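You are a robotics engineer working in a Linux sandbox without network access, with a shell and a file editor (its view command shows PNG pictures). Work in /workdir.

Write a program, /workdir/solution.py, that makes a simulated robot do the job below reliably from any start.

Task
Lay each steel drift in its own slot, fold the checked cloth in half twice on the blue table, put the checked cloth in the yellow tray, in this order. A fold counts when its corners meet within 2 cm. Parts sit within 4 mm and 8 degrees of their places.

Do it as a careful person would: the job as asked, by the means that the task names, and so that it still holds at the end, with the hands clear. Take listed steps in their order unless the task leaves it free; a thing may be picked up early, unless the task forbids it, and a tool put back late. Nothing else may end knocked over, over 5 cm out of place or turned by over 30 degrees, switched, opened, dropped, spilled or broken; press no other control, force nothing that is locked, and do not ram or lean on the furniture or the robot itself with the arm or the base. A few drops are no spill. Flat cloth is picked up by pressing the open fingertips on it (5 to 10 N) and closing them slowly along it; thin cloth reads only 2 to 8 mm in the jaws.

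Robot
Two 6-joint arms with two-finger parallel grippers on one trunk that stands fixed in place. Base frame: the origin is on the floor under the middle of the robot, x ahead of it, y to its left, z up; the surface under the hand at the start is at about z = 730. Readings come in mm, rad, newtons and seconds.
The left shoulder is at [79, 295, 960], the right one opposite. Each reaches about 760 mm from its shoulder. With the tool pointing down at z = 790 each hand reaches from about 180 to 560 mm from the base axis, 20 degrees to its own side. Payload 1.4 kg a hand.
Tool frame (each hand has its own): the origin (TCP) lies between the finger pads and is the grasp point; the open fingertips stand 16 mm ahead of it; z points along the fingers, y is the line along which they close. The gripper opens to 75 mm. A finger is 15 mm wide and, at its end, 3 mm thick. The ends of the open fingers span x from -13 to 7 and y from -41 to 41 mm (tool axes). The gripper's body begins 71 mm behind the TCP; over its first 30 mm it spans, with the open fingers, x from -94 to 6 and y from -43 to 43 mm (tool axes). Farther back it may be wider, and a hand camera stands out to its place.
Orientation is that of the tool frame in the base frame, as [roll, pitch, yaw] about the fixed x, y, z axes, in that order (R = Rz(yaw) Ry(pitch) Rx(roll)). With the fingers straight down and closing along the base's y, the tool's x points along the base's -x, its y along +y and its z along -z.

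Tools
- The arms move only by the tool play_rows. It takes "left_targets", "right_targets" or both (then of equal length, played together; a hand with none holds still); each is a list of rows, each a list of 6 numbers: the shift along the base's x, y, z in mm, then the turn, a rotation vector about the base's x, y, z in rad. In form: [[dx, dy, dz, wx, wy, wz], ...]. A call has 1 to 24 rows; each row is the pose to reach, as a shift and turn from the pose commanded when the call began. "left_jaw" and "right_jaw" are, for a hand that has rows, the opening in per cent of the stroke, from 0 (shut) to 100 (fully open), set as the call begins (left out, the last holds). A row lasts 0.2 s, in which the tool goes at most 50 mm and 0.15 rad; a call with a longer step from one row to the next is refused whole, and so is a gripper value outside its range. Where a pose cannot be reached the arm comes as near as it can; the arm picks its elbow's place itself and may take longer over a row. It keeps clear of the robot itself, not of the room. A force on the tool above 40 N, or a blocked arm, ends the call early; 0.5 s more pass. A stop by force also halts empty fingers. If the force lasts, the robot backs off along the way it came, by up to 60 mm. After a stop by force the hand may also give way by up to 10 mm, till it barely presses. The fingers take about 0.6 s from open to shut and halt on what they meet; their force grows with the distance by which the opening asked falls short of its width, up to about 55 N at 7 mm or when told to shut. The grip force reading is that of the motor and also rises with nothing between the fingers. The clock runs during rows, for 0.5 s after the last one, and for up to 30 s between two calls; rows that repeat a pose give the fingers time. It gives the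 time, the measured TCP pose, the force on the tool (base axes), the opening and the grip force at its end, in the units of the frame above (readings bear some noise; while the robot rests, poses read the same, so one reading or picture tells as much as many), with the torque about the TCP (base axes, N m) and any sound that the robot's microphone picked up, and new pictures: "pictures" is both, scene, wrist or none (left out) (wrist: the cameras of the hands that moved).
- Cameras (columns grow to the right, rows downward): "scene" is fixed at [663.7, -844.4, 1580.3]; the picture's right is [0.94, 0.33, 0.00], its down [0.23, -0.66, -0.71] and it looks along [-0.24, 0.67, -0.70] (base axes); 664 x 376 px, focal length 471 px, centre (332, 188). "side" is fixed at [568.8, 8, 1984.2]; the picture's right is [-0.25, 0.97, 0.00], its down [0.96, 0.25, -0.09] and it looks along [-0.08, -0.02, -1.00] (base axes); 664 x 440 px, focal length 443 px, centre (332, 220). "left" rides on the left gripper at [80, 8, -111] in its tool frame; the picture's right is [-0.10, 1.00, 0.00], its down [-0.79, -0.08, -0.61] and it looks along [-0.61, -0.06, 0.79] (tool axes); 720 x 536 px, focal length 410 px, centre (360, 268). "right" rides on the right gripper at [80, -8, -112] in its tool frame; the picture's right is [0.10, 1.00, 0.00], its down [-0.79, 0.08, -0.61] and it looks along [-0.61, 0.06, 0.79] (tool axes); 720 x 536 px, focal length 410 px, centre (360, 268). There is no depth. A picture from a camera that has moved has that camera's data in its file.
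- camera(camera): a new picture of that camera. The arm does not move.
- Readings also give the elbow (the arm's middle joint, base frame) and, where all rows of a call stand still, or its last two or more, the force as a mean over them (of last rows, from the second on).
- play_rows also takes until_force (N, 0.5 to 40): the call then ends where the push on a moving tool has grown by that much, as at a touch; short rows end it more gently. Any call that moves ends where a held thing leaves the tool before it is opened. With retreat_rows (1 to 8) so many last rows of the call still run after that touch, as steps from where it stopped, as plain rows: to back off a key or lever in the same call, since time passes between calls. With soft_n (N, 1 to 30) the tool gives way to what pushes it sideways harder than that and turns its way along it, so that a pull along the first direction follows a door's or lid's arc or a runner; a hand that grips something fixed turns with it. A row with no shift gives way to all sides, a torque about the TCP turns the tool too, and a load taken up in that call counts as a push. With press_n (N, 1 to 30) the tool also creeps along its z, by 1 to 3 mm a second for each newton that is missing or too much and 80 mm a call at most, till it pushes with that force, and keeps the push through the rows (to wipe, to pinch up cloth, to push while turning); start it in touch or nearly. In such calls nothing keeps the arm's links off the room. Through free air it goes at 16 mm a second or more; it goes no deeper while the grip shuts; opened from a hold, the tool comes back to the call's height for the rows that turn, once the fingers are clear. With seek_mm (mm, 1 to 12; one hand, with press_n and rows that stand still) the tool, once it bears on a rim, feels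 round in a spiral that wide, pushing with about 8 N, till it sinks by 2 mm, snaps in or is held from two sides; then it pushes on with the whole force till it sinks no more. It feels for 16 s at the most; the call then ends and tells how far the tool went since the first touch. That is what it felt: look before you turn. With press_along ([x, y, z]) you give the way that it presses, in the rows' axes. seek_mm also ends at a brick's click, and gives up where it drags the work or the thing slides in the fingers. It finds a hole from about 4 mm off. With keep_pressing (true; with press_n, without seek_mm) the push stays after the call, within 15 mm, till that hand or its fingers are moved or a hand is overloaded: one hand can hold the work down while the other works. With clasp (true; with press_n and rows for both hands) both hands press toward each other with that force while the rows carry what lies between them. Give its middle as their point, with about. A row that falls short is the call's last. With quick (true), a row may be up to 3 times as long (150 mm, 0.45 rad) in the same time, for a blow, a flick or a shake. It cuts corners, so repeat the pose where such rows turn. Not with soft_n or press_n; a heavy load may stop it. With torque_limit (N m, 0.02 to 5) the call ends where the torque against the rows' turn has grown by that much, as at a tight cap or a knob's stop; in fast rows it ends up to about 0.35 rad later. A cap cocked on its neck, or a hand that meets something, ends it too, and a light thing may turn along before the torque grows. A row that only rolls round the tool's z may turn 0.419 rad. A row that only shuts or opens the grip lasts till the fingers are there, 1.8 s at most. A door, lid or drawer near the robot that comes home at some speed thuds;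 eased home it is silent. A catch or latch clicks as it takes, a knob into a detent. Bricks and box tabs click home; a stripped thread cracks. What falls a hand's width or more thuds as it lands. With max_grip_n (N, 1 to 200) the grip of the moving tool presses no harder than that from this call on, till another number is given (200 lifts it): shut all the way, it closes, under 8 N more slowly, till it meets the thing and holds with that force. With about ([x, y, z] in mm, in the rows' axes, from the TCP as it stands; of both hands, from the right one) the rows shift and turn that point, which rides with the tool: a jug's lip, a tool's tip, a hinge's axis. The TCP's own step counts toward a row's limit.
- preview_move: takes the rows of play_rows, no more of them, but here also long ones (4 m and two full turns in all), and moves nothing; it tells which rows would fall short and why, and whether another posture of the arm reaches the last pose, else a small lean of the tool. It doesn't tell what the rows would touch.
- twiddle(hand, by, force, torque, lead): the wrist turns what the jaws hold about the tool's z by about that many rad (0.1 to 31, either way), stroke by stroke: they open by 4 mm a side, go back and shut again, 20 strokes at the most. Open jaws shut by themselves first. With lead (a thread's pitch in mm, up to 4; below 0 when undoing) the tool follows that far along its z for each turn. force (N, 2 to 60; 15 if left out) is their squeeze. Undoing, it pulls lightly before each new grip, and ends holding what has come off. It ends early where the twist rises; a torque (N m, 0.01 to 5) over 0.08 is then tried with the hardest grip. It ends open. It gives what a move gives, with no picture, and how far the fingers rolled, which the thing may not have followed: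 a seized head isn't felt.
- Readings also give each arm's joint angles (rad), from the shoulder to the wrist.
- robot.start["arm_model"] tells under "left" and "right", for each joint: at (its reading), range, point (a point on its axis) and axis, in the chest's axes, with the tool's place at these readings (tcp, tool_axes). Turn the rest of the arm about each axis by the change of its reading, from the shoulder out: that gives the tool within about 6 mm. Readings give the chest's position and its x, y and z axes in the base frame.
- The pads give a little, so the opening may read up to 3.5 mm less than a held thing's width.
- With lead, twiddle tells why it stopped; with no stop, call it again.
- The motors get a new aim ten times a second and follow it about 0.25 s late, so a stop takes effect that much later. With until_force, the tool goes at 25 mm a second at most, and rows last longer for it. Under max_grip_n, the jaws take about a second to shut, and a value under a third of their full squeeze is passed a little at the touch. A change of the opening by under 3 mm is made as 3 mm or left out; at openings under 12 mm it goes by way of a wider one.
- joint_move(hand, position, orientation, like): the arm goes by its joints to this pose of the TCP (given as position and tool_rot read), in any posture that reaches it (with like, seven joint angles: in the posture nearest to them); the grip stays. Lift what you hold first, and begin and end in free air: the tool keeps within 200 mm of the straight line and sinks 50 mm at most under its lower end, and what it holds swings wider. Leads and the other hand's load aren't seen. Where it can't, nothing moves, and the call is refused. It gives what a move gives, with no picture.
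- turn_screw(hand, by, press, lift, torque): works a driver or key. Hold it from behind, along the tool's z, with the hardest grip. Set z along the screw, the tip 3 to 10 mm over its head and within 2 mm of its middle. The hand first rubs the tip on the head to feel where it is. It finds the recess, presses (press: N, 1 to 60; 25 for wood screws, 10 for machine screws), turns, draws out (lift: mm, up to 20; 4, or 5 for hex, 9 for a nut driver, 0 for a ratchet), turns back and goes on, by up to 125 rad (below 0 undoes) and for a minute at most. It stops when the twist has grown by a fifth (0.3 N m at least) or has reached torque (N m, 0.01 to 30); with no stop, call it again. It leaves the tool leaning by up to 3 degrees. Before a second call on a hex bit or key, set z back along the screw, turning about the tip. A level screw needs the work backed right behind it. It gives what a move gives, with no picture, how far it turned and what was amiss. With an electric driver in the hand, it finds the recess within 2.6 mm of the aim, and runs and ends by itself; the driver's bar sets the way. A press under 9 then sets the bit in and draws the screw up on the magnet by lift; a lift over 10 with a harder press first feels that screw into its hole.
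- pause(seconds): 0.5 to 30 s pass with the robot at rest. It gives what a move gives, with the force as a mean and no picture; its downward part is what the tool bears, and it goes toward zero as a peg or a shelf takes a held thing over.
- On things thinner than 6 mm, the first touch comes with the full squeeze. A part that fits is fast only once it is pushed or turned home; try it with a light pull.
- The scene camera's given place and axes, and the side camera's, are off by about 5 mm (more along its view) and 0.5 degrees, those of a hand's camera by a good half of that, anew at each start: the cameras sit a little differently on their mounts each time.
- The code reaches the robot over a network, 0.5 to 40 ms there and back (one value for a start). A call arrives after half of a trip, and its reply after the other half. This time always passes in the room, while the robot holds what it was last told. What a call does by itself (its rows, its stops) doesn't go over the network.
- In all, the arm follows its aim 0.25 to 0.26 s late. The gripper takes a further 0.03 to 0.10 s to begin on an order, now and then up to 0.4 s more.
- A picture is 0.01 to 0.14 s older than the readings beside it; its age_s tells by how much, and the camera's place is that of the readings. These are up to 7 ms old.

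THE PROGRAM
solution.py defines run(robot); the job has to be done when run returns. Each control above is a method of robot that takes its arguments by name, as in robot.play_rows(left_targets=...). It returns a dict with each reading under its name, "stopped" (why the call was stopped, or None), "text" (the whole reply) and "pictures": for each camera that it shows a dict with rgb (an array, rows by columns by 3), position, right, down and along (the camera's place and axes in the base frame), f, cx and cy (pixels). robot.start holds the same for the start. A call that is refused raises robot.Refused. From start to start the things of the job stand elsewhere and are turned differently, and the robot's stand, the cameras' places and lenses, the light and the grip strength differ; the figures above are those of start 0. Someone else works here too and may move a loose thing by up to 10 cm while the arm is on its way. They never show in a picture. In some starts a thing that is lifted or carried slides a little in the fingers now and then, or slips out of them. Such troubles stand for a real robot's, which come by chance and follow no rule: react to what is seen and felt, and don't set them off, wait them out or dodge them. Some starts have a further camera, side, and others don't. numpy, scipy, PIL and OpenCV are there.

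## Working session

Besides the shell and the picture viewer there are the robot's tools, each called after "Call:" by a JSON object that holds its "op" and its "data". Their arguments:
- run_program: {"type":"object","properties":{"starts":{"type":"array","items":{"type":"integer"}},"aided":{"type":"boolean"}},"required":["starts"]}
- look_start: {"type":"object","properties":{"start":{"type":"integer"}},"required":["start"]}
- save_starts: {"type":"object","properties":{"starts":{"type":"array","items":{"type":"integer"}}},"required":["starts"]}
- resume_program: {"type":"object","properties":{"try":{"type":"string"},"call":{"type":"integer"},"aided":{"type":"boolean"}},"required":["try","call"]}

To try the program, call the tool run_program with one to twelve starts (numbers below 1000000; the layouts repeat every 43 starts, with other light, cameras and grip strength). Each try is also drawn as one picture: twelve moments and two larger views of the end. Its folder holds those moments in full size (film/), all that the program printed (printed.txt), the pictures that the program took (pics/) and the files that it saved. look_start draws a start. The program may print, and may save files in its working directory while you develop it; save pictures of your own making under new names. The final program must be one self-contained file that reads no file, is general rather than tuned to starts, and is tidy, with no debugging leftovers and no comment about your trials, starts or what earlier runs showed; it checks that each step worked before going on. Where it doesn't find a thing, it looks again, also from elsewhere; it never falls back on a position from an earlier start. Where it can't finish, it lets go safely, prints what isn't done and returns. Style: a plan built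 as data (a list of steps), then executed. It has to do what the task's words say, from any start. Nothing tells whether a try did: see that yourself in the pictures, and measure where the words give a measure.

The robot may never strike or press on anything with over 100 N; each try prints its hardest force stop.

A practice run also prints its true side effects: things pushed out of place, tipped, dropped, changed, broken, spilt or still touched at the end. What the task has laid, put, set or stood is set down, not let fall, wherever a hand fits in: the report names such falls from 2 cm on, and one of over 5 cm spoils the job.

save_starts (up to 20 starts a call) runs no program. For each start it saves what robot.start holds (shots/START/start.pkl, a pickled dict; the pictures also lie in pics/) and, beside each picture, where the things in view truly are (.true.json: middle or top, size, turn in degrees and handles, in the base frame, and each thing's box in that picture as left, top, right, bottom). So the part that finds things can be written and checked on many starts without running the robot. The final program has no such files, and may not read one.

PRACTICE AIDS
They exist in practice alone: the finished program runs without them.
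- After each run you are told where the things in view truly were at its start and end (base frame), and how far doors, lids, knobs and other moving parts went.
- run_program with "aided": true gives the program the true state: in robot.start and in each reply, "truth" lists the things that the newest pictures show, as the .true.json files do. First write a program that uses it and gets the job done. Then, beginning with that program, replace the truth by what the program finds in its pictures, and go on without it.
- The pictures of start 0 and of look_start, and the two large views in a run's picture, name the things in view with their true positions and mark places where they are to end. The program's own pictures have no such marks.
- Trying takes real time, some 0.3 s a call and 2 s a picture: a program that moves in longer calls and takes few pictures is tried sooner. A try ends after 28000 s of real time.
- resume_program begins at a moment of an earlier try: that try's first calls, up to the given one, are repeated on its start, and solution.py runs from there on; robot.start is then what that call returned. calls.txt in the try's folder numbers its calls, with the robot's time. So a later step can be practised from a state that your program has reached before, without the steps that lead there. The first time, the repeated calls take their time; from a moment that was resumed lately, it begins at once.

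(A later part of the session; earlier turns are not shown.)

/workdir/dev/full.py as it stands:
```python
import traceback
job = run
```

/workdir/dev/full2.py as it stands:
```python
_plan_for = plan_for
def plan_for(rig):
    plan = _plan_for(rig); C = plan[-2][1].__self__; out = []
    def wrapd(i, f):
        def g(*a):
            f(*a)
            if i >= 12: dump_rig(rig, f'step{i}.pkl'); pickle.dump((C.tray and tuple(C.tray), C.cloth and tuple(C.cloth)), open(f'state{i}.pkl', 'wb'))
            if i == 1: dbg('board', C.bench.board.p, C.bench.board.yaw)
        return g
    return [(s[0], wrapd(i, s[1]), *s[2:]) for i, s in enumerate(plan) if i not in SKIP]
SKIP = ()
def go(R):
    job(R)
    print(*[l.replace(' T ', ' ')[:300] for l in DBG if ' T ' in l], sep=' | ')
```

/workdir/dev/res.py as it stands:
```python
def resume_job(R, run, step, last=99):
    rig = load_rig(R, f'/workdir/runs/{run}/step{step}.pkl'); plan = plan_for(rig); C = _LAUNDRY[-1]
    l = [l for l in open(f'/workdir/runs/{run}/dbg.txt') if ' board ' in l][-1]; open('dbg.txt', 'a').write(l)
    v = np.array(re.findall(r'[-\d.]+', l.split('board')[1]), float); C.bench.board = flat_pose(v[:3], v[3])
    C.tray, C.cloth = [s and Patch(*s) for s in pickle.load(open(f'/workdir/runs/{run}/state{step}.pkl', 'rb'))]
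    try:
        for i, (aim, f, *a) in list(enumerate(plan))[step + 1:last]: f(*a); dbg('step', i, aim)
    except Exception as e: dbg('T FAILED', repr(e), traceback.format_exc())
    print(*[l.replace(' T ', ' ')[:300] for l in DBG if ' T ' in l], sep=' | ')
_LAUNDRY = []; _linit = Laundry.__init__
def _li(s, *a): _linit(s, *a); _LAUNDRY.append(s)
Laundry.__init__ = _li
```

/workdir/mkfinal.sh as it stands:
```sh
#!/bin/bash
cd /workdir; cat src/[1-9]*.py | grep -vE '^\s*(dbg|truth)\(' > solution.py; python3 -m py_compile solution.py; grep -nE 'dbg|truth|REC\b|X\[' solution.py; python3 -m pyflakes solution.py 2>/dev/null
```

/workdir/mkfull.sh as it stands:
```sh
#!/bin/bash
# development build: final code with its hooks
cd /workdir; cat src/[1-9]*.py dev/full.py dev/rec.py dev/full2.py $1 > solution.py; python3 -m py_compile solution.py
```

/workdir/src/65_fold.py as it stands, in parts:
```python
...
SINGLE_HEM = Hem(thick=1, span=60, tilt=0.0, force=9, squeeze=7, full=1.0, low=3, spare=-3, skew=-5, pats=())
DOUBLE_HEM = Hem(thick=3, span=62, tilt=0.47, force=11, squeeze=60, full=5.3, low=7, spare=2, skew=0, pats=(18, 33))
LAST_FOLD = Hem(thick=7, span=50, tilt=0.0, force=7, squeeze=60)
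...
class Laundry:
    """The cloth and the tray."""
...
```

Call:
{"op": "run_program", "data": {"starts": [44,46,47,50,52,56,64,70,87,89,90,93], "aided": true}}

```text
start 44: the program ran to its end; ended at 287 s after 151 calls; force stops 0; side effects: none; picture: runs/104_start44/film.png
truly, at the start (base frame, mm): long drift middle [380.0, 444.0, 738.0], turned -85.0 degrees; medium drift middle [303.0, 175.0, 738.0], turned 106.0 degrees; short drift middle [384.0, 268.0, 738.0], turned -103.0 degrees; stubby drift middle [452.0, 263.0, 738.0], turned 90.0 degrees; tiny drift middle [380.0, 159.0, 738.0], turned 161.0 degrees; checked cloth middle [485.0, -35.0, 731.0], its own corners [[312.0, 103.0, 731.0], [350.0, -210.0, 731.0], [662.0, -173.0, 731.0], [625.0, 141.0, 731.0]], 100% lying open; blue table top [545.0, 35.0, 730.0], turned -90.0 degrees; yellow tray top [429.0, -353.0, 734.0], turned -86.0 degrees; yellow tray middle [429.0, -353.0, 745.0], turned -86.0 degrees
truly, at the end (base frame, mm): long drift middle [380.0, 444.0, 738.0], turned -85.0 degrees; medium drift middle [303.0, 175.0, 738.0], turned 106.0 degrees; short drift middle [384.0, 268.0, 738.0], turned -103.0 degrees; stubby drift middle [452.0, 263.0, 738.0], turned 90.0 degrees; tiny drift middle [380.0, 159.0, 738.0], turned 161.0 degrees; checked cloth middle [435.0, -345.0, 738.0], its own corners [[499.0, -268.0, 736.0], [504.0, -263.0, 742.0], [507.0, -265.0, 742.0], [504.0, -270.0, 735.0]], 27% lying open; blue table top [545.0, 35.0, 730.0], turned -90.0 degrees; yellow tray top [429.0, -353.0, 734.0], turned -86.0 degrees; yellow tray middle [429.0, -353.0, 745.0], turned -86.0 degrees
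The drifts lie in their slots, and the folded cloth lies in the tray.
61 scoop 46 46 jaws 2.3 2.3 behind 0.06 | 75 fold1 L -8,3,3 R 1,6,4 top 28 | 77 var 11 | 84 fold1 L 0,7,3 R 6,2,4 top 7 | 99 scoop 47 45 jaws 3.8 6.3 behind 0.0 | 113 fold2 2,6,1 11,3,2 7,-1,8 XY 11 ALL 11 top 23 | 133 fold2 -6,3,1 -1,11,7 1,7,9 XY 11 ALL 13 top 23 | 150 seen [ 433.3 -342. ] 0.06 [159.1 146.1] 1.03 off [ 0.2 11.8] | 150 end -5,2,1 0,7,7 3,5,7 XY 8 ALL 10 top 24

start 46: the program ran to its end; ended at 319 s after 164 calls; force stops 0; side effects: none; picture: runs/104_start46/film.png
truly, at the start (base frame, mm): long drift middle [367.0, 248.0, 738.0], turned 93.0 degrees; medium drift middle [320.0, 302.0, 738.0], turned -84.0 degrees; short drift middle [415.0, 275.0, 738.0], turned -85.0 degrees; stubby drift middle [533.0, 467.0, 738.0], turned -60.0 degrees; tiny drift middle [438.0, 168.0, 738.0], turned -88.0 degrees; checked cloth middle [435.0, -31.0, 731.0], its own corners [[257.0, 101.0, 731.0], [307.0, -211.0, 731.0], [617.0, -162.0, 731.0], [568.0, 150.0, 731.0]], 100% lying open; blue table top [545.0, 35.0, 730.0], turned -90.0 degrees; yellow tray top [479.0, -329.0, 734.0], turned -90.0 degrees; yellow tray middle [479.0, -329.0, 745.0], turned -90.0 degrees
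truly, at the end (base frame, mm): long drift middle [367.0, 248.0, 738.0], turned 93.0 degrees; medium drift middle [320.0, 302.0, 738.0], turned -84.0 degrees; short drift middle [415.0, 275.0, 738.0], turned -85.0 degrees; stubby drift middle [533.0, 467.0, 738.0], turned -60.0 degrees; tiny drift middle [438.0, 168.0, 738.0], turned -88.0 degrees; checked cloth middle [480.0, -330.0, 738.0], its own corners [[543.0, -248.0, 736.0], [548.0, -247.0, 740.0], [549.0, -250.0, 741.0], [547.0, -251.0, 735.0]], 27% lying open; blue table top [545.0, 35.0, 730.0], turned -90.0 degrees; yellow tray top [479.0, -329.0, 734.0], turned -90.0 degrees; yellow tray middle [479.0, -329.0, 745.0], turned -90.0 degrees
The drifts lie in their slots, and the folded cloth lies in the tray.
53 scoop 44 44 jaws 2.5 2.8 behind 0.0 | 66 fold1 L -5,2,3 R 2,4,4 top 8 | 68 var 7 | 75 fold1 L 0,5,2 R 3,0,4 top 7 | 90 scoop 48 46 jaws 4.5 5.0 behind 0.0 | 93 fold1 L 0,4,2 R 4,1,4 top 13 | 101 fold1 L 1,4,2 R 3,0,3 top 8 | 116 scoop 46 46 jaws 4.2 7.8 behind 0.0 | 131 fold2 1,3,1 4,-1,6 -3,-4,6 XY 8 ALL 9 top 20 | 146 fold2 -3,1,1 1,3,6 3,-4,5 XY 7 ALL 8 top 20 | 163 seen [ 475.1 -331.3] 0.1 [157.5 148.1] 1.02 off [-4.9  0.7] | 163 end -4,3,1 1,4,5 2,1,6 XY 6 ALL 8 top 23

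start 47: the program ran to its end; ended at 275 s after 139 calls; force stops 0; side effects: none; picture: runs/104_start47/film.png
truly, at the start (base frame, mm): long drift middle [403.0, 308.0, 738.0], turned -96.0 degrees; medium drift middle [344.0, 189.0, 738.0], turned 101.0 degrees; short drift middle [450.0, 251.0, 738.0], turned -94.0 degrees; stubby drift middle [485.0, 403.0, 738.0], turned 163.0 degrees; tiny drift middle [427.0, 147.0, 738.0], turned -100.0 degrees; checked cloth middle [515.0, -30.0, 731.0], its own corners [[333.0, 96.0, 731.0], [392.0, -214.0, 731.0], [700.0, -156.0, 731.0], [642.0, 154.0, 731.0]], 100% lying open; blue table top [595.0, 35.0, 730.0], turned -90.0 degrees; yellow tray top [560.0, -338.0, 734.0], turned -94.0 degrees
truly, at the end (base frame, mm): long drift middle [403.0, 308.0, 738.0], turned -96.0 degrees; medium drift middle [344.0, 189.0, 738.0], turned 101.0 degrees; short drift middle [450.0, 251.0, 738.0], turned -94.0 degrees; stubby drift middle [485.0, 403.0, 738.0], turned 163.0 degrees; tiny drift middle [461.0, 154.0, 738.0], turned -42.0 degrees; checked cloth middle [559.0, -338.0, 738.0], its own corners [[640.0, -272.0, 736.0], [640.0, -270.0, 740.0], [641.0, -274.0, 741.0], [643.0, -276.0, 735.0]], 27% lying open; blue table top [595.0, 35.0, 730.0], turned -90.0 degrees; yellow tray top [560.0, -338.0, 734.0], turned -94.0 degrees; yellow tray middle [560.0, -338.0, 745.0], turned -94.0 degrees
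The drifts lie in their slots, and the folded cloth lies in the tray.
55 scoop 44 45 jaws 2.5 2.5 behind 0.0 | 69 fold1 L -6,4,3 R -1,6,7 top 13 | 71 var 7 | 78 fold1 L 2,4,2 R 5,3,7 top 9 | 92 scoop 48 44 jaws 4.2 6.5 behind 0.0 | 106 fold2 1,3,1 4,3,6 -2,0,6 XY 6 ALL 7 top 20 | 121 fold2 -4,2,1 -3,5,5 -2,-2,5 XY 7 ALL 7 top 19 | 138 seen [ 542.5 -335.3] -0.09 [153.7 146.1] 1.03 off [-4.8  2.4] | 138 end -3,4,1 -3,6,5 -2,2,6 XY 6 ALL 8 top 21

start 50: the program ran to its end; ended at 320 s after 165 calls; force stops 0; side effects: none; picture: runs/104_start50/film.png
truly, at the start (base frame, mm): long drift middle [369.0, 307.0, 738.0], turned -93.0 degrees; medium drift middle [327.0, 388.0, 738.0], turned 93.0 degrees; short drift middle [294.0, 167.0, 738.0], turned -71.0 degrees; stubby drift middle [411.0, 354.0, 738.0], turned 89.0 degrees; tiny drift middle [372.0, 166.0, 738.0], turned 68.0 degrees; checked cloth middle [448.0, -38.0, 731.0], its own corners [[283.0, 110.0, 731.0], [303.0, -205.0, 731.0], [616.0, -186.0, 731.0], [598.0, 129.0, 731.0]], 100% lying open; blue table top [545.0, 35.0, 730.0], turned -90.0 degrees; yellow tray top [461.0, -355.0, 734.0], turned -92.0 degrees; yellow tray middle [461.0, -355.0, 745.0], turned -92.0 degrees
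truly, at the end (base frame, mm): long drift middle [369.0, 307.0, 738.0], turned -93.0 degrees; medium drift middle [327.0, 388.0, 738.0], turned 93.0 degrees; short drift middle [294.0, 167.0, 738.0], turned -71.0 degrees; stubby drift middle [411.0, 354.0, 738.0], turned 89.0 degrees; tiny drift middle [372.0, 166.0, 738.0], turned 68.0 degrees; checked cloth middle [455.0, -339.0, 738.0], its own corners [[527.0, -269.0, 737.0], [528.0, -262.0, 740.0], [530.0, -262.0, 742.0], [529.0, -269.0, 735.0]], 27% lying open; blue table top [545.0, 35.0, 730.0], turned -90.0 degrees; yellow tray top [461.0, -355.0, 734.0], turned -92.0 degrees; yellow tray middle [461.0, -355.0, 745.0], turned -92.0 degrees
truly, parts that move: second tool chest drawer slides from 0 (shut) to 375 (open) mm: 0 at the start, 0 to 0 on the way, 0 at the end; top tool chest drawer slides from 0 (shut) to 375 (open) mm: 0 at the start, 0 to 0 on the way, 0 at the end
The drifts lie in their slots, and the folded cloth lies in the tray.
56 scoop 44 45 jaws 2.3 2.3 behind 0.0 | 70 fold1 L -4,0,3 R -3,1,5 top 6 | 72 var 7 | 79 fold1 L -1,2,2 R 0,3,5 top 7 | 92 scoop 45 45 jaws 3.5 4.7 behind 0.0 | 95 fold1 L -1,2,2 R 4,0,3 top 12 | 103 fold1 L -1,3,2 R 3,0,2 top 9 | 118 scoop 45 45 jaws 3.5 7.0 behind 0.0 | 133 fold2 -1,2,2 9,2,9 5,-1,11 XY 10 ALL 12 top 30 | 148 fold2 -3,0,2 -1,10,9 2,6,11 XY 10 ALL 13 top 30 | 164 seen [ 447.9 -340.1] 0.02 [156.9 152.4] 1.02 off [-10.6  16.3] | 164 end -2,0,2 -1,7,5 1,7,7 XY 7 ALL 9 top 24

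start 52: the program ran to its end; ended at 374 s after 193 calls; force stops 0; side effects: none; picture: runs/104_start52/film.png
truly, at the start (base frame, mm): long drift middle [384.0, 300.0, 738.0], turned -101.0 degrees; medium drift middle [305.0, 194.0, 738.0], turned -117.0 degrees; short drift middle [472.0, 433.0, 738.0], turned -145.0 degrees; stubby drift middle [292.0, 394.0, 738.0], turned -49.0 degrees; tiny drift middle [446.0, 224.0, 738.0], turned -64.0 degrees; checked cloth middle [485.0, -35.0, 731.0], its own corners [[312.0, 103.0, 731.0], [350.0, -210.0, 731.0], [662.0, -173.0, 731.0], [625.0, 141.0, 731.0]], 100% lying open; blue table top [545.0, 35.0, 730.0], turned -90.0 degrees; yellow tray top [568.0, -346.0, 734.0], turned -90.0 degrees
truly, at the end (base frame, mm): long drift middle [384.0, 300.0, 738.0], turned -101.0 degrees; medium drift middle [305.0, 194.0, 738.0], turned -117.0 degrees; short drift middle [472.0, 433.0, 738.0], turned -145.0 degrees; stubby drift middle [292.0, 394.0, 738.0], turned -49.0 degrees; tiny drift middle [446.0, 224.0, 738.0], turned -64.0 degrees; checked cloth middle [562.0, -347.0, 739.0], its own corners [[630.0, -273.0, 736.0], [634.0, -267.0, 742.0], [636.0, -271.0, 743.0], [633.0, -275.0, 735.0]], 26% lying open; blue table top [545.0, 35.0, 730.0], turned -90.0 degrees; yellow tray top [568.0, -346.0, 734.0], turned -90.0 degrees; yellow tray middle [568.0, -346.0, 745.0], turned -90.0 degrees
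truly, parts that move: second tool chest drawer slides from 0 (shut) to 375 (open) mm: 0 at the start, 0 to 0 on the way, 0 at the end; top tool chest drawer slides from 0 (shut) to 375 (open) mm: 0 at the start, 0 to 0 on the way, 0 at the end
The drifts lie in their slots, and the folded cloth lies in the tray.
56 scoop 48 45 jaws 2.8 2.3 behind 0.0 | 70 fold1 L -7,4,2 R 0,5,5 top 11 | 72 var 11 | 79 fold1 L 1,7,2 R 5,1,4 top 10 | 94 scoop 47 44 jaws 3.5 4.8 behind 0.0 | 97 fold1 L 1,6,2 R 6,1,5 top 14 | 105 fold1 L 2,6,2 R 2,-1,1 top 10 | 120 scoop 46 42 jaws 3.2 4.8 behind 0.0 | 123 fold1 L 0,6,2 R 0,0,3 top 13 | 131 fold1 L 2,5,2 R 1,-1,1 top 10 | 146 scoop 47 45 jaws 3.7 5.5 behind 0.0 | 160 fold2 1,3,1 10,1,6 3,-2,6 XY 10 ALL 11 top 32 | 175 fold2 -4,2,1 0,10,6 2,3,7 XY 10 ALL 11 top 32 | 192 seen [ 551.2 -346.4] 0.02 [159.  144.3] 1.02 off [-8.8  5.6] | 192 end -3,2,1 1,8,7 3,4,8 XY 8 ALL 10 top 32

start 56: the program ran to its end; ended at 274 s after 143 calls; force stops 0; side effects: none; picture: runs/104_start56/film.png
truly, at the start (base frame, mm): long drift middle [405.0, 260.0, 738.0], turned -92.0 degrees; medium drift middle [345.0, 279.0, 738.0], turned 89.0 degrees; short drift middle [493.0, 304.0, 738.0], turned 147.0 degrees; stubby drift middle [517.0, 441.0, 738.0], turned -161.0 degrees; tiny drift middle [435.0, 131.0, 738.0], turned -5.0 degrees; checked cloth middle [535.0, -35.0, 731.0], its own corners [[362.0, 103.0, 731.0], [400.0, -210.0, 731.0], [712.0, -173.0, 731.0], [675.0, 141.0, 731.0]], 100% lying open; blue table top [595.0, 35.0, 730.0], turned -90.0 degrees; yellow tray top [587.0, -355.0, 734.0], turned -87.0 degrees
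truly, at the end (base frame, mm): long drift middle [405.0, 260.0, 738.0], turned -92.0 degrees; medium drift middle [345.0, 279.0, 738.0], turned 89.0 degrees; short drift middle [493.0, 304.0, 738.0], turned 147.0 degrees; stubby drift middle [517.0, 441.0, 738.0], turned -161.0 degrees; tiny drift middle [435.0, 131.0, 738.0], turned -5.0 degrees; checked cloth middle [582.0, -365.0, 738.0], its own corners [[658.0, -292.0, 737.0], [662.0, -293.0, 741.0], [664.0, -299.0, 741.0], [661.0, -297.0, 735.0]], 27% lying open; blue table top [595.0, 35.0, 730.0], turned -90.0 degrees; yellow tray top [587.0, -355.0, 734.0], turned -87.0 degrees; yellow tray middle [587.0, -355.0, 745.0], turned -87.0 degrees
truly, parts that move: second tool chest drawer slides from 0 (shut) to 375 (open) mm: 0 at the start, 0 to 0 on the way, 0 at the end; top tool chest drawer slides from 0 (shut) to 375 (open) mm: 0 at the start, 0 to 0 on the way, 0 at the end
  76 REACH
The drifts lie in their slots, and the folded cloth lies in the tray.
54 scoop 46 45 jaws 2.4 2.4 behind 0.0 | 67 fold1 L -8,4,2 R 1,5,3 top 10 | 69 var 7 | 79 fold1 L 2,4,2 R 6,1,3 top 8 | 96 scoop 48 48 jaws 6.5 6.1 behind 0.0 | 110 fold2 2,5,1 2,-1,6 -3,-4,6 XY 10 ALL 11 top 17 | 125 fold2 -4,4,2 1,3,6 3,-3,6 XY 9 ALL 10 top 17 | 142 seen [ 582.4 -363.3] -0.02 [160.3 147.5] 1.02 off [-9.9 -6.4] | 142 end -3,5,2 1,4,6 3,-2,6 XY 9 ALL 10 top 23

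start 64: the program ran to its end; ended at 314 s after 165 calls; force stops 0; side effects: none; picture: runs/104_start64/film.png
truly, at the start (base frame, mm): long drift middle [411.0, 333.0, 738.0], turned -94.0 degrees; medium drift middle [276.0, 190.0, 738.0], turned 83.0 degrees; short drift middle [334.0, 220.0, 738.0], turned -89.0 degrees; stubby drift middle [289.0, 422.0, 738.0], turned -81.0 degrees; tiny drift middle [336.0, 382.0, 738.0], turned 85.0 degrees; checked cloth middle [435.0, -35.0, 731.0], its own corners [[262.0, 103.0, 731.0], [300.0, -210.0, 731.0], [612.0, -173.0, 731.0], [575.0, 141.0, 731.0]], 100% lying open; blue table top [495.0, 35.0, 730.0], turned -90.0 degrees; yellow tray top [471.0, -320.0, 734.0], turned -88.0 degrees; yellow tray middle [471.0, -320.0, 745.0], turned -88.0 degrees
truly, at the end (base frame, mm): long drift middle [411.0, 333.0, 738.0], turned -94.0 degrees; medium drift middle [276.0, 190.0, 738.0], turned 83.0 degrees; short drift middle [334.0, 220.0, 738.0], turned -89.0 degrees; stubby drift middle [289.0, 422.0, 738.0], turned -81.0 degrees; tiny drift middle [336.0, 382.0, 738.0], turned 85.0 degrees; checked cloth middle [473.0, -324.0, 739.0], its own corners [[545.0, -251.0, 736.0], [547.0, -248.0, 740.0], [550.0, -251.0, 741.0], [548.0, -253.0, 735.0]], 27% lying open; blue table top [495.0, 35.0, 730.0], turned -90.0 degrees; yellow tray top [471.0, -320.0, 734.0], turned -88.0 degrees; yellow tray middle [471.0, -320.0, 745.0], turned -88.0 degrees
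The drifts lie in their slots, and the folded cloth lies in the tray.
54 scoop 45 44 jaws 2.5 2.5 behind 0.0 | 68 fold1 L -5,2,2 R 0,4,5 top 9 | 70 var 11 | 77 fold1 L 0,5,2 R 3,1,5 top 9 | 92 scoop 45 45 jaws 3.6 5.0 behind 0.0 | 95 fold1 L 0,5,2 R 6,2,2 top 14 | 103 fold1 L 0,5,2 R 4,1,2 top 11 | 118 scoop 45 45 jaws 3.6 6.2 behind 0.0 | 132 fold2 1,3,1 10,3,5 3,-2,4 XY 10 ALL 11 top 25 | 147 fold2 -4,1,1 -3,10,4 1,3,4 XY 10 ALL 11 top 25 | 164 seen [ 464.6 -322.1] -0.01 [159.  146.4] 1.02 off [-2.7  0.6] | 164 end -3,2,1 -1,5,5 2,2,6 XY 5 ALL 7 top 28

start 70: the program ran to its end; ended at 265 s after 139 calls; force stops 0; side effects: none; picture: runs/104_start70/film.png
truly, at the start (base frame, mm): long drift middle [310.0, 280.0, 738.0], turned -90.0 degrees; medium drift middle [254.0, 292.0, 738.0], turned -103.0 degrees; short drift middle [398.0, 389.0, 738.0], turned -84.0 degrees; stubby drift middle [393.0, 242.0, 738.0], turned -107.0 degrees; tiny drift middle [330.0, 140.0, 738.0], turned -30.0 degrees; checked cloth middle [435.0, -35.0, 731.0], its own corners [[262.0, 103.0, 731.0], [300.0, -210.0, 731.0], [612.0, -173.0, 731.0], [575.0, 141.0, 731.0]], 100% lying open; blue table top [495.0, 35.0, 730.0], turned -90.0 degrees; yellow tray top [396.0, -344.0, 734.0], turned -92.0 degrees; yellow tray middle [396.0, -344.0, 745.0], turned -92.0 degrees
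truly, at the end (base frame, mm): long drift middle [310.0, 280.0, 738.0], turned -90.0 degrees; medium drift middle [254.0, 292.0, 738.0], turned -103.0 degrees; short drift middle [398.0, 389.0, 738.0], turned -84.0 degrees; stubby drift middle [393.0, 242.0, 738.0], turned -107.0 degrees; tiny drift middle [330.0, 140.0, 738.0], turned -30.0 degrees; checked cloth middle [397.0, -342.0, 738.0], its own corners [[466.0, -268.0, 737.0], [474.0, -267.0, 741.0], [476.0, -269.0, 742.0], [472.0, -272.0, 735.0]], 27% lying open; blue table top [495.0, 35.0, 730.0], turned -90.0 degrees; yellow tray top [396.0, -344.0, 734.0], turned -92.0 degrees; yellow tray middle [396.0, -344.0, 745.0], turned -92.0 degrees
The drifts lie in their slots, and the folded cloth lies in the tray.
55 scoop 45 44 jaws 2.2 2.2 behind 0.0 | 68 fold1 L -8,4,3 R 1,5,6 top 15 | 70 var 7 | 77 fold1 L 1,9,2 R 5,0,6 top 13 | 92 scoop 48 45 jaws 3.3 6.7 behind 0.0 | 106 fold2 2,7,2 8,0,6 4,-3,6 XY 10 ALL 10 top 29 | 121 fold2 -7,4,2 1,8,6 3,3,6 XY 10 ALL 10 top 29 | 138 seen [ 393.1 -339.6] -0.02 [158.2 151.5] 1.02 off [-2.2  2.2] | 138 end -6,4,2 2,5,6 4,3,7 XY 10 ALL 11 top 24

start 87: the program ran to its end; ended at 269 s after 141 calls; force stops 0; side effects: none; picture: runs/104_start87/film.png
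truly, at the start (base frame, mm): long drift middle [380.0, 444.0, 738.0], turned -85.0 degrees; medium drift middle [303.0, 175.0, 738.0], turned 106.0 degrees; short drift middle [384.0, 268.0, 738.0], turned -103.0 degrees; stubby drift middle [452.0, 263.0, 738.0], turned 90.0 degrees; tiny drift middle [380.0, 159.0, 738.0], turned 161.0 degrees; checked cloth middle [485.0, -35.0, 731.0], its own corners [[312.0, 103.0, 731.0], [350.0, -210.0, 731.0], [662.0, -173.0, 731.0], [625.0, 141.0, 731.0]], 100% lying open; blue table top [545.0, 35.0, 730.0], turned -90.0 degrees; yellow tray top [429.0, -353.0, 734.0], turned -86.0 degrees; yellow tray middle [429.0, -353.0, 745.0], turned -86.0 degrees
truly, at the end (base frame, mm): long drift middle [380.0, 444.0, 738.0], turned -85.0 degrees; medium drift middle [303.0, 175.0, 738.0], turned 106.0 degrees; short drift middle [384.0, 268.0, 738.0], turned -103.0 degrees; stubby drift middle [452.0, 263.0, 738.0], turned 90.0 degrees; tiny drift middle [380.0, 159.0, 738.0], turned 161.0 degrees; checked cloth middle [433.0, -361.0, 738.0], its own corners [[499.0, -283.0, 736.0], [502.0, -280.0, 740.0], [504.0, -283.0, 741.0], [502.0, -284.0, 735.0]], 27% lying open; blue table top [545.0, 35.0, 730.0], turned -90.0 degrees; yellow tray top [429.0, -353.0, 734.0], turned -86.0 degrees; yellow tray middle [429.0, -353.0, 745.0], turned -86.0 degrees
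The drifts lie in their slots, and the folded cloth lies in the tray.
56 scoop 46 48 jaws 2.2 2.5 behind 0.05 | 70 fold1 L -6,2,2 R -2,5,5 top 20 | 72 var 11 | 79 fold1 L 0,5,2 R 4,3,5 top 9 | 94 scoop 46 45 jaws 5.8 6.8 behind 0.0 | 108 fold2 1,5,2 5,2,6 0,-2,6 XY 7 ALL 8 top 19 | 123 fold2 -4,2,2 -1,5,6 2,-1,6 XY 6 ALL 7 top 19 | 140 seen [ 429.9 -365. ] 0.07 [159.7 154.6] 1.03 off [-2.  -7.1] | 140 end -3,1,1 0,4,5 2,1,6 XY 5 ALL 7 top 24

start 89: the program ran to its end; ended at 262 s after 139 calls; force stops 0; side effects: none; picture: runs/104_start89/film.png
truly, at the start (base frame, mm): long drift middle [367.0, 248.0, 738.0], turned 93.0 degrees; medium drift middle [320.0, 302.0, 738.0], turned -84.0 degrees; short drift middle [415.0, 275.0, 738.0], turned -85.0 degrees; stubby drift middle [533.0, 467.0, 738.0], turned -60.0 degrees; tiny drift middle [438.0, 168.0, 738.0], turned -88.0 degrees; checked cloth middle [435.0, -31.0, 731.0], its own corners [[257.0, 101.0, 731.0], [307.0, -211.0, 731.0], [617.0, -162.0, 731.0], [568.0, 150.0, 731.0]], 100% lying open; blue table top [545.0, 35.0, 730.0], turned -90.0 degrees; yellow tray top [479.0, -329.0, 734.0], turned -90.0 degrees; yellow tray middle [479.0, -329.0, 745.0], turned -90.0 degrees
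truly, at the end (base frame, mm): long drift middle [367.0, 248.0, 738.0], turned 93.0 degrees; medium drift middle [320.0, 302.0, 738.0], turned -84.0 degrees; short drift middle [415.0, 275.0, 738.0], turned -85.0 degrees; stubby drift middle [533.0, 467.0, 738.0], turned -60.0 degrees; tiny drift middle [455.0, 170.0, 738.0], turned -55.0 degrees; checked cloth middle [486.0, -330.0, 738.0], its own corners [[555.0, -252.0, 737.0], [558.0, -252.0, 740.0], [562.0, -258.0, 740.0], [559.0, -255.0, 736.0]], 27% lying open; blue table top [545.0, 35.0, 730.0], turned -90.0 degrees; yellow tray top [479.0, -329.0, 734.0], turned -90.0 degrees; yellow tray middle [479.0, -329.0, 745.0], turned -90.0 degrees
The drifts lie in their slots, and the folded cloth lies in the tray.
56 scoop 47 47 jaws 2.4 2.4 behind 0.0 | 70 fold1 L -11,2,16 R 0,6,5 top 17 | 72 var 7 | 79 fold1 L 2,6,2 R 5,3,5 top 8 | 93 scoop 48 46 jaws 4.0 6.0 behind 0.0 | 107 fold2 2,5,1 4,1,4 0,-1,5 XY 6 ALL 7 top 17 | 122 fold2 -4,4,1 0,5,4 1,0,5 XY 6 ALL 7 top 16 | 138 seen [ 481.1 -331.1] 0.02 [158.6 153.9] 1.02 off [-0.9 -1.1] | 138 end -4,3,1 -1,3,4 3,-3,4 XY 9 ALL 9 top 23

start 90: the program ran to its end; ended at 326 s after 164 calls; force stops 0; side effects: none; picture: runs/104_start90/film.png
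truly, at the start (base frame, mm): long drift middle [403.0, 308.0, 738.0], turned -96.0 degrees; medium drift middle [344.0, 189.0, 738.0], turned 101.0 degrees; short drift middle [450.0, 251.0, 738.0], turned -94.0 degrees; stubby drift middle [485.0, 403.0, 738.0], turned 163.0 degrees; tiny drift middle [427.0, 147.0, 738.0], turned -100.0 degrees; checked cloth middle [515.0, -30.0, 731.0], its own corners [[333.0, 96.0, 731.0], [392.0, -214.0, 731.0], [700.0, -156.0, 731.0], [642.0, 155.0, 731.0]], 100% lying open; blue table top [595.0, 35.0, 730.0], turned -90.0 degrees; yellow tray top [561.0, -338.0, 734.0], turned -94.0 degrees
truly, at the end (base frame, mm): long drift middle [403.0, 308.0, 738.0], turned -96.0 degrees; medium drift middle [344.0, 189.0, 738.0], turned 101.0 degrees; short drift middle [450.0, 251.0, 738.0], turned -94.0 degrees; stubby drift middle [485.0, 403.0, 738.0], turned 163.0 degrees; tiny drift middle [462.0, 156.0, 738.0], turned -40.0 degrees; checked cloth middle [554.0, -335.0, 738.0], its own corners [[630.0, -269.0, 736.0], [637.0, -267.0, 739.0], [636.0, -270.0, 740.0], [634.0, -271.0, 735.0]], 27% lying open; blue table top [595.0, 35.0, 730.0], turned -90.0 degrees; yellow tray top [561.0, -338.0, 734.0], turned -94.0 degrees; yellow tray middle [561.0, -338.0, 745.0], turned -94.0 degrees
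truly, parts that move: door turns from 0 (shut) to 100 (open) degrees: 0 at the start, 0 to 0 on the way, 0 at the end
The drifts lie in their slots, and the folded cloth lies in the tray.
56 scoop 46 43 jaws 2.5 2.5 behind 0.01 | 70 fold1 L -9,4,2 R -1,5,4 top 15 | 72 var 11 | 79 fold1 L 1,5,3 R 4,2,4 top 12 | 94 scoop 46 44 jaws 3.6 5.0 behind 0.0 | 97 fold1 L 1,6,3 R 3,1,6 top 16 | 105 fold1 L 1,6,3 R 2,0,3 top 12 | 118 scoop 45 44 jaws 6.1 6.8 behind 0.0 | 132 fold2 1,6,2 8,-1,4 0,-3,5 XY 9 ALL 10 top 21 | 147 fold2 -5,2,2 2,8,4 2,-1,5 XY 9 ALL 9 top 20 | 163 seen [ 551.1 -331. ] -0.09 [158.6 148.3] 1.03 off [-7.2  5.9] | 163 end -4,2,1 3,4,4 2,1,5 XY 7 ALL 7 top 23

start 93: the program ran to its end; ended at 270 s after 138 calls; force stops 0; side effects: none; picture: runs/104_start93/film.png
truly, at the start (base frame, mm): long drift middle [369.0, 307.0, 738.0], turned -93.0 degrees; medium drift middle [327.0, 388.0, 738.0], turned 93.0 degrees; short drift middle [294.0, 167.0, 738.0], turned -71.0 degrees; stubby drift middle [411.0, 354.0, 738.0], turned 89.0 degrees; tiny drift middle [372.0, 166.0, 738.0], turned 68.0 degrees; checked cloth middle [448.0, -38.0, 731.0], its own corners [[283.0, 110.0, 731.0], [303.0, -205.0, 731.0], [616.0, -186.0, 731.0], [598.0, 129.0, 731.0]], 100% lying open; blue table top [545.0, 35.0, 730.0], turned -90.0 degrees; yellow tray top [461.0, -355.0, 734.0], turned -92.0 degrees; yellow tray middle [461.0, -355.0, 745.0], turned -92.0 degrees
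truly, at the end (base frame, mm): long drift middle [369.0, 307.0, 738.0], turned -93.0 degrees; medium drift middle [327.0, 388.0, 738.0], turned 93.0 degrees; short drift middle [294.0, 167.0, 738.0], turned -71.0 degrees; stubby drift middle [411.0, 354.0, 738.0], turned 89.0 degrees; tiny drift middle [372.0, 166.0, 738.0], turned 68.0 degrees; checked cloth middle [462.0, -364.0, 738.0], its own corners [[527.0, -283.0, 738.0], [532.0, -284.0, 740.0], [533.0, -288.0, 740.0], [530.0, -286.0, 735.0]], 27% lying open; blue table top [545.0, 35.0, 730.0], turned -90.0 degrees; yellow tray top [461.0, -355.0, 734.0], turned -92.0 degrees; yellow tray middle [461.0, -355.0, 745.0], turned -92.0 degrees
truly, parts that move: second tool chest drawer slides from 0 (shut) to 375 (open) mm: 0 at the start, 0 to 0 on the way, 0 at the end; third tool chest drawer slides from 0 (shut) to 375 (open) mm: 0 at the start, 0 to 0 on the way, 0 at the end; top tool chest drawer slides from 0 (shut) to 375 (open) mm: 0 at the start, 0 to 0 on the way, 0 at the end
The drifts lie in their slots, and the folded cloth lies in the tray.
54 scoop 44 47 jaws 2.5 2.5 behind 0.0 | 68 fold1 L -4,3,4 R 0,6,4 top 6 | 70 var 11 | 77 fold1 L 2,4,2 R 6,1,4 top 6 | 91 scoop 45 45 jaws 5.3 6.2 behind 0.0 | 106 fold2 1,4,1 2,0,4 -2,0,6 XY 5 ALL 7 top 17 | 121 fold2 -3,2,1 1,2,4 -1,-1,6 XY 4 ALL 6 top 16 | 137 seen [ 455.7 -370.6] 0.08 [156.9 149.6] 1.03 off [-4.4 -8.3] | 137 end -3,3,3 2,2,5 3,-2,5 XY 7 ALL 8 top 24
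```

```bash
cd /workdir && sed -i 's/span=62, tilt=0.47, force=11/span=62, tilt=0.47, force=8/' src/65_fold.py && cat dev/res.py > dev/x2.py && cat >> dev/x2.py <<'E'
def go(R):
    Laundry.take_fold = Laundry.pinch_fold
    resume_job(R, '103_start16', 15)
E
./mkfull.sh dev/x2.py; sed -n '290,294p' runs/103_start16/calls.txt | cut -c1-150
```

```text
290 531.1 s play_rows
291 531.1 s camera
292 535.0 s play_rows
293 537.3 s play_rows
294 538.9 s play_rows
```

Call:
{"op": "resume_program", "data": {"try": "103_start16", "call": 291, "aided": true}}

```text
start 16: the program crashed; ended at 531 s after 0 calls; force stops 0; side effects: none; picture: runs/105_start16/film.png
truly, at the start (base frame, mm): long drift middle [410.0, 280.0, 738.0], turned -90.0 degrees; medium drift middle [342.0, 244.0, 738.0], turned 125.0 degrees; short drift middle [388.0, 392.0, 738.0], turned -170.0 degrees; stubby drift middle [509.0, 379.0, 738.0], turned -103.0 degrees; tiny drift middle [445.0, 149.0, 738.0], turned -92.0 degrees; checked cloth middle [505.0, -25.0, 731.0], its own corners [[325.0, 105.0, 731.0], [378.0, -207.0, 731.0], [688.0, -155.0, 731.0], [636.0, 157.0, 731.0]], 100% lying open; blue table top [595.0, 35.0, 730.0], turned -90.0 degrees; yellow tray top [613.0, -318.0, 734.0], turned -90.0 degrees
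truly, at the end (base frame, mm): long drift middle [629.0, 385.0, 754.0], turned 0.0 degrees; medium drift middle [629.0, 338.0, 754.0], turned 179.0 degrees; short drift middle [629.0, 290.0, 754.0], turned 180.0 degrees; stubby drift middle [629.0, 242.0, 754.0], turned 180.0 degrees; tiny drift middle [629.0, 195.0, 754.0], turned 0.0 degrees; checked cloth middle [445.0, 6.0, 734.0], its own corners [[520.0, 62.0, 732.0], [524.0, 90.0, 731.0], [528.0, 73.0, 741.0], [522.0, 62.0, 731.0]], 28% lying open; blue table top [595.0, 35.0, 730.0], turned -90.0 degrees; yellow tray top [613.0, -318.0, 734.0], turned -90.0 degrees
truly, parts that move: door turns from 0 (shut) to 100 (open) degrees: 0 at the start, 0 to 0 on the way, 0 at the end
Traceback (most recent call last):
  File "solution.py", line 1880, in run
    try: go(R)
         ~~^^^
  File "solution.py", line 1971, in go
    resume_job(R, '103_start16', 15)
    ~~~~~~~~~~^^^^^^^^^^^^^^^^^^^^^^
  File "solution.py", line 1960, in resume_job
    v = np.array(re.findall(r'[-\d.]+', l.split('board')[1]), float); C.bench.board = flat_pose(v[:3], v[3])
                                                                                                       ~^^^
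IndexError: index 3 is out of bounds for axis 0 with size 0
```

```bash
cd /workdir && sed -i "s/if ' board ' in l\]\[-1\]/if ' board [' in l][-1]/" dev/res.py dev/x2.py && grep ' board ' runs/103_start16/dbg.txt; ./mkfull.sh dev/x2.py
```

```text
26 board [629.4 280.7 746. ] -0.0
26 step 1 find the board with the slots
```

Call:
{"op": "resume_program", "data": {"try": "103_start16", "call": 291, "aided": true}}

```text
start 16: the program ran to its end; ended at 567 s after 15 calls; force stops 0; side effects: none; picture: runs/106_start16/film.png
truly, at the start (base frame, mm): long drift middle [410.0, 280.0, 738.0], turned -90.0 degrees; medium drift middle [342.0, 244.0, 738.0], turned 125.0 degrees; short drift middle [388.0, 392.0, 738.0], turned -170.0 degrees; stubby drift middle [509.0, 379.0, 738.0], turned -103.0 degrees; tiny drift middle [445.0, 149.0, 738.0], turned -92.0 degrees; checked cloth middle [505.0, -25.0, 731.0], its own corners [[325.0, 105.0, 731.0], [378.0, -207.0, 731.0], [688.0, -155.0, 731.0], [636.0, 157.0, 731.0]], 100% lying open; blue table top [595.0, 35.0, 730.0], turned -90.0 degrees; yellow tray top [613.0, -318.0, 734.0], turned -90.0 degrees
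truly, at the end (base frame, mm): long drift middle [629.0, 385.0, 754.0], turned 0.0 degrees; medium drift middle [629.0, 338.0, 754.0], turned 179.0 degrees; short drift middle [629.0, 290.0, 754.0], turned 180.0 degrees; stubby drift middle [629.0, 242.0, 754.0], turned 180.0 degrees; tiny drift middle [629.0, 195.0, 754.0], turned 0.0 degrees; checked cloth middle [605.0, -310.0, 739.0], its own corners [[679.0, -248.0, 736.0], [676.0, -216.0, 735.0], [690.0, -252.0, 739.0], [680.0, -250.0, 735.0]], 29% lying open; blue table top [595.0, 35.0, 730.0], turned -90.0 degrees; yellow tray top [613.0, -318.0, 734.0], turned -90.0 degrees
14 seen [ 597.8 -303.1] -0.03 [160.2 163.2] 1.0 off [-12.2  16.9] | 14 end -1,2,1 -4,34,0 10,-2,4 XY 38 ALL 38 top 34
```

```bash
cd /workdir && ./mkfinal.sh; wc solution.py; cp solution.py dev/final_v1.py; cat > dev/judge.py <<'E'
import sys,glob,re,pickle,numpy as np
for d in sorted(glob.glob(f'runs/{sys.argv[1]}_*')):
    print(d, open(d+'/printed.txt').read()[-300:].strip())
E
ls runs/106_start16
```

```text
 1787 10811 87719 solution.py
calls.txt
dbg.txt
film
film.png
log.pkl
pics
printed.txt
solution.py
state16.pkl
state17.pkl
step16.pkl
step17.pkl
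```

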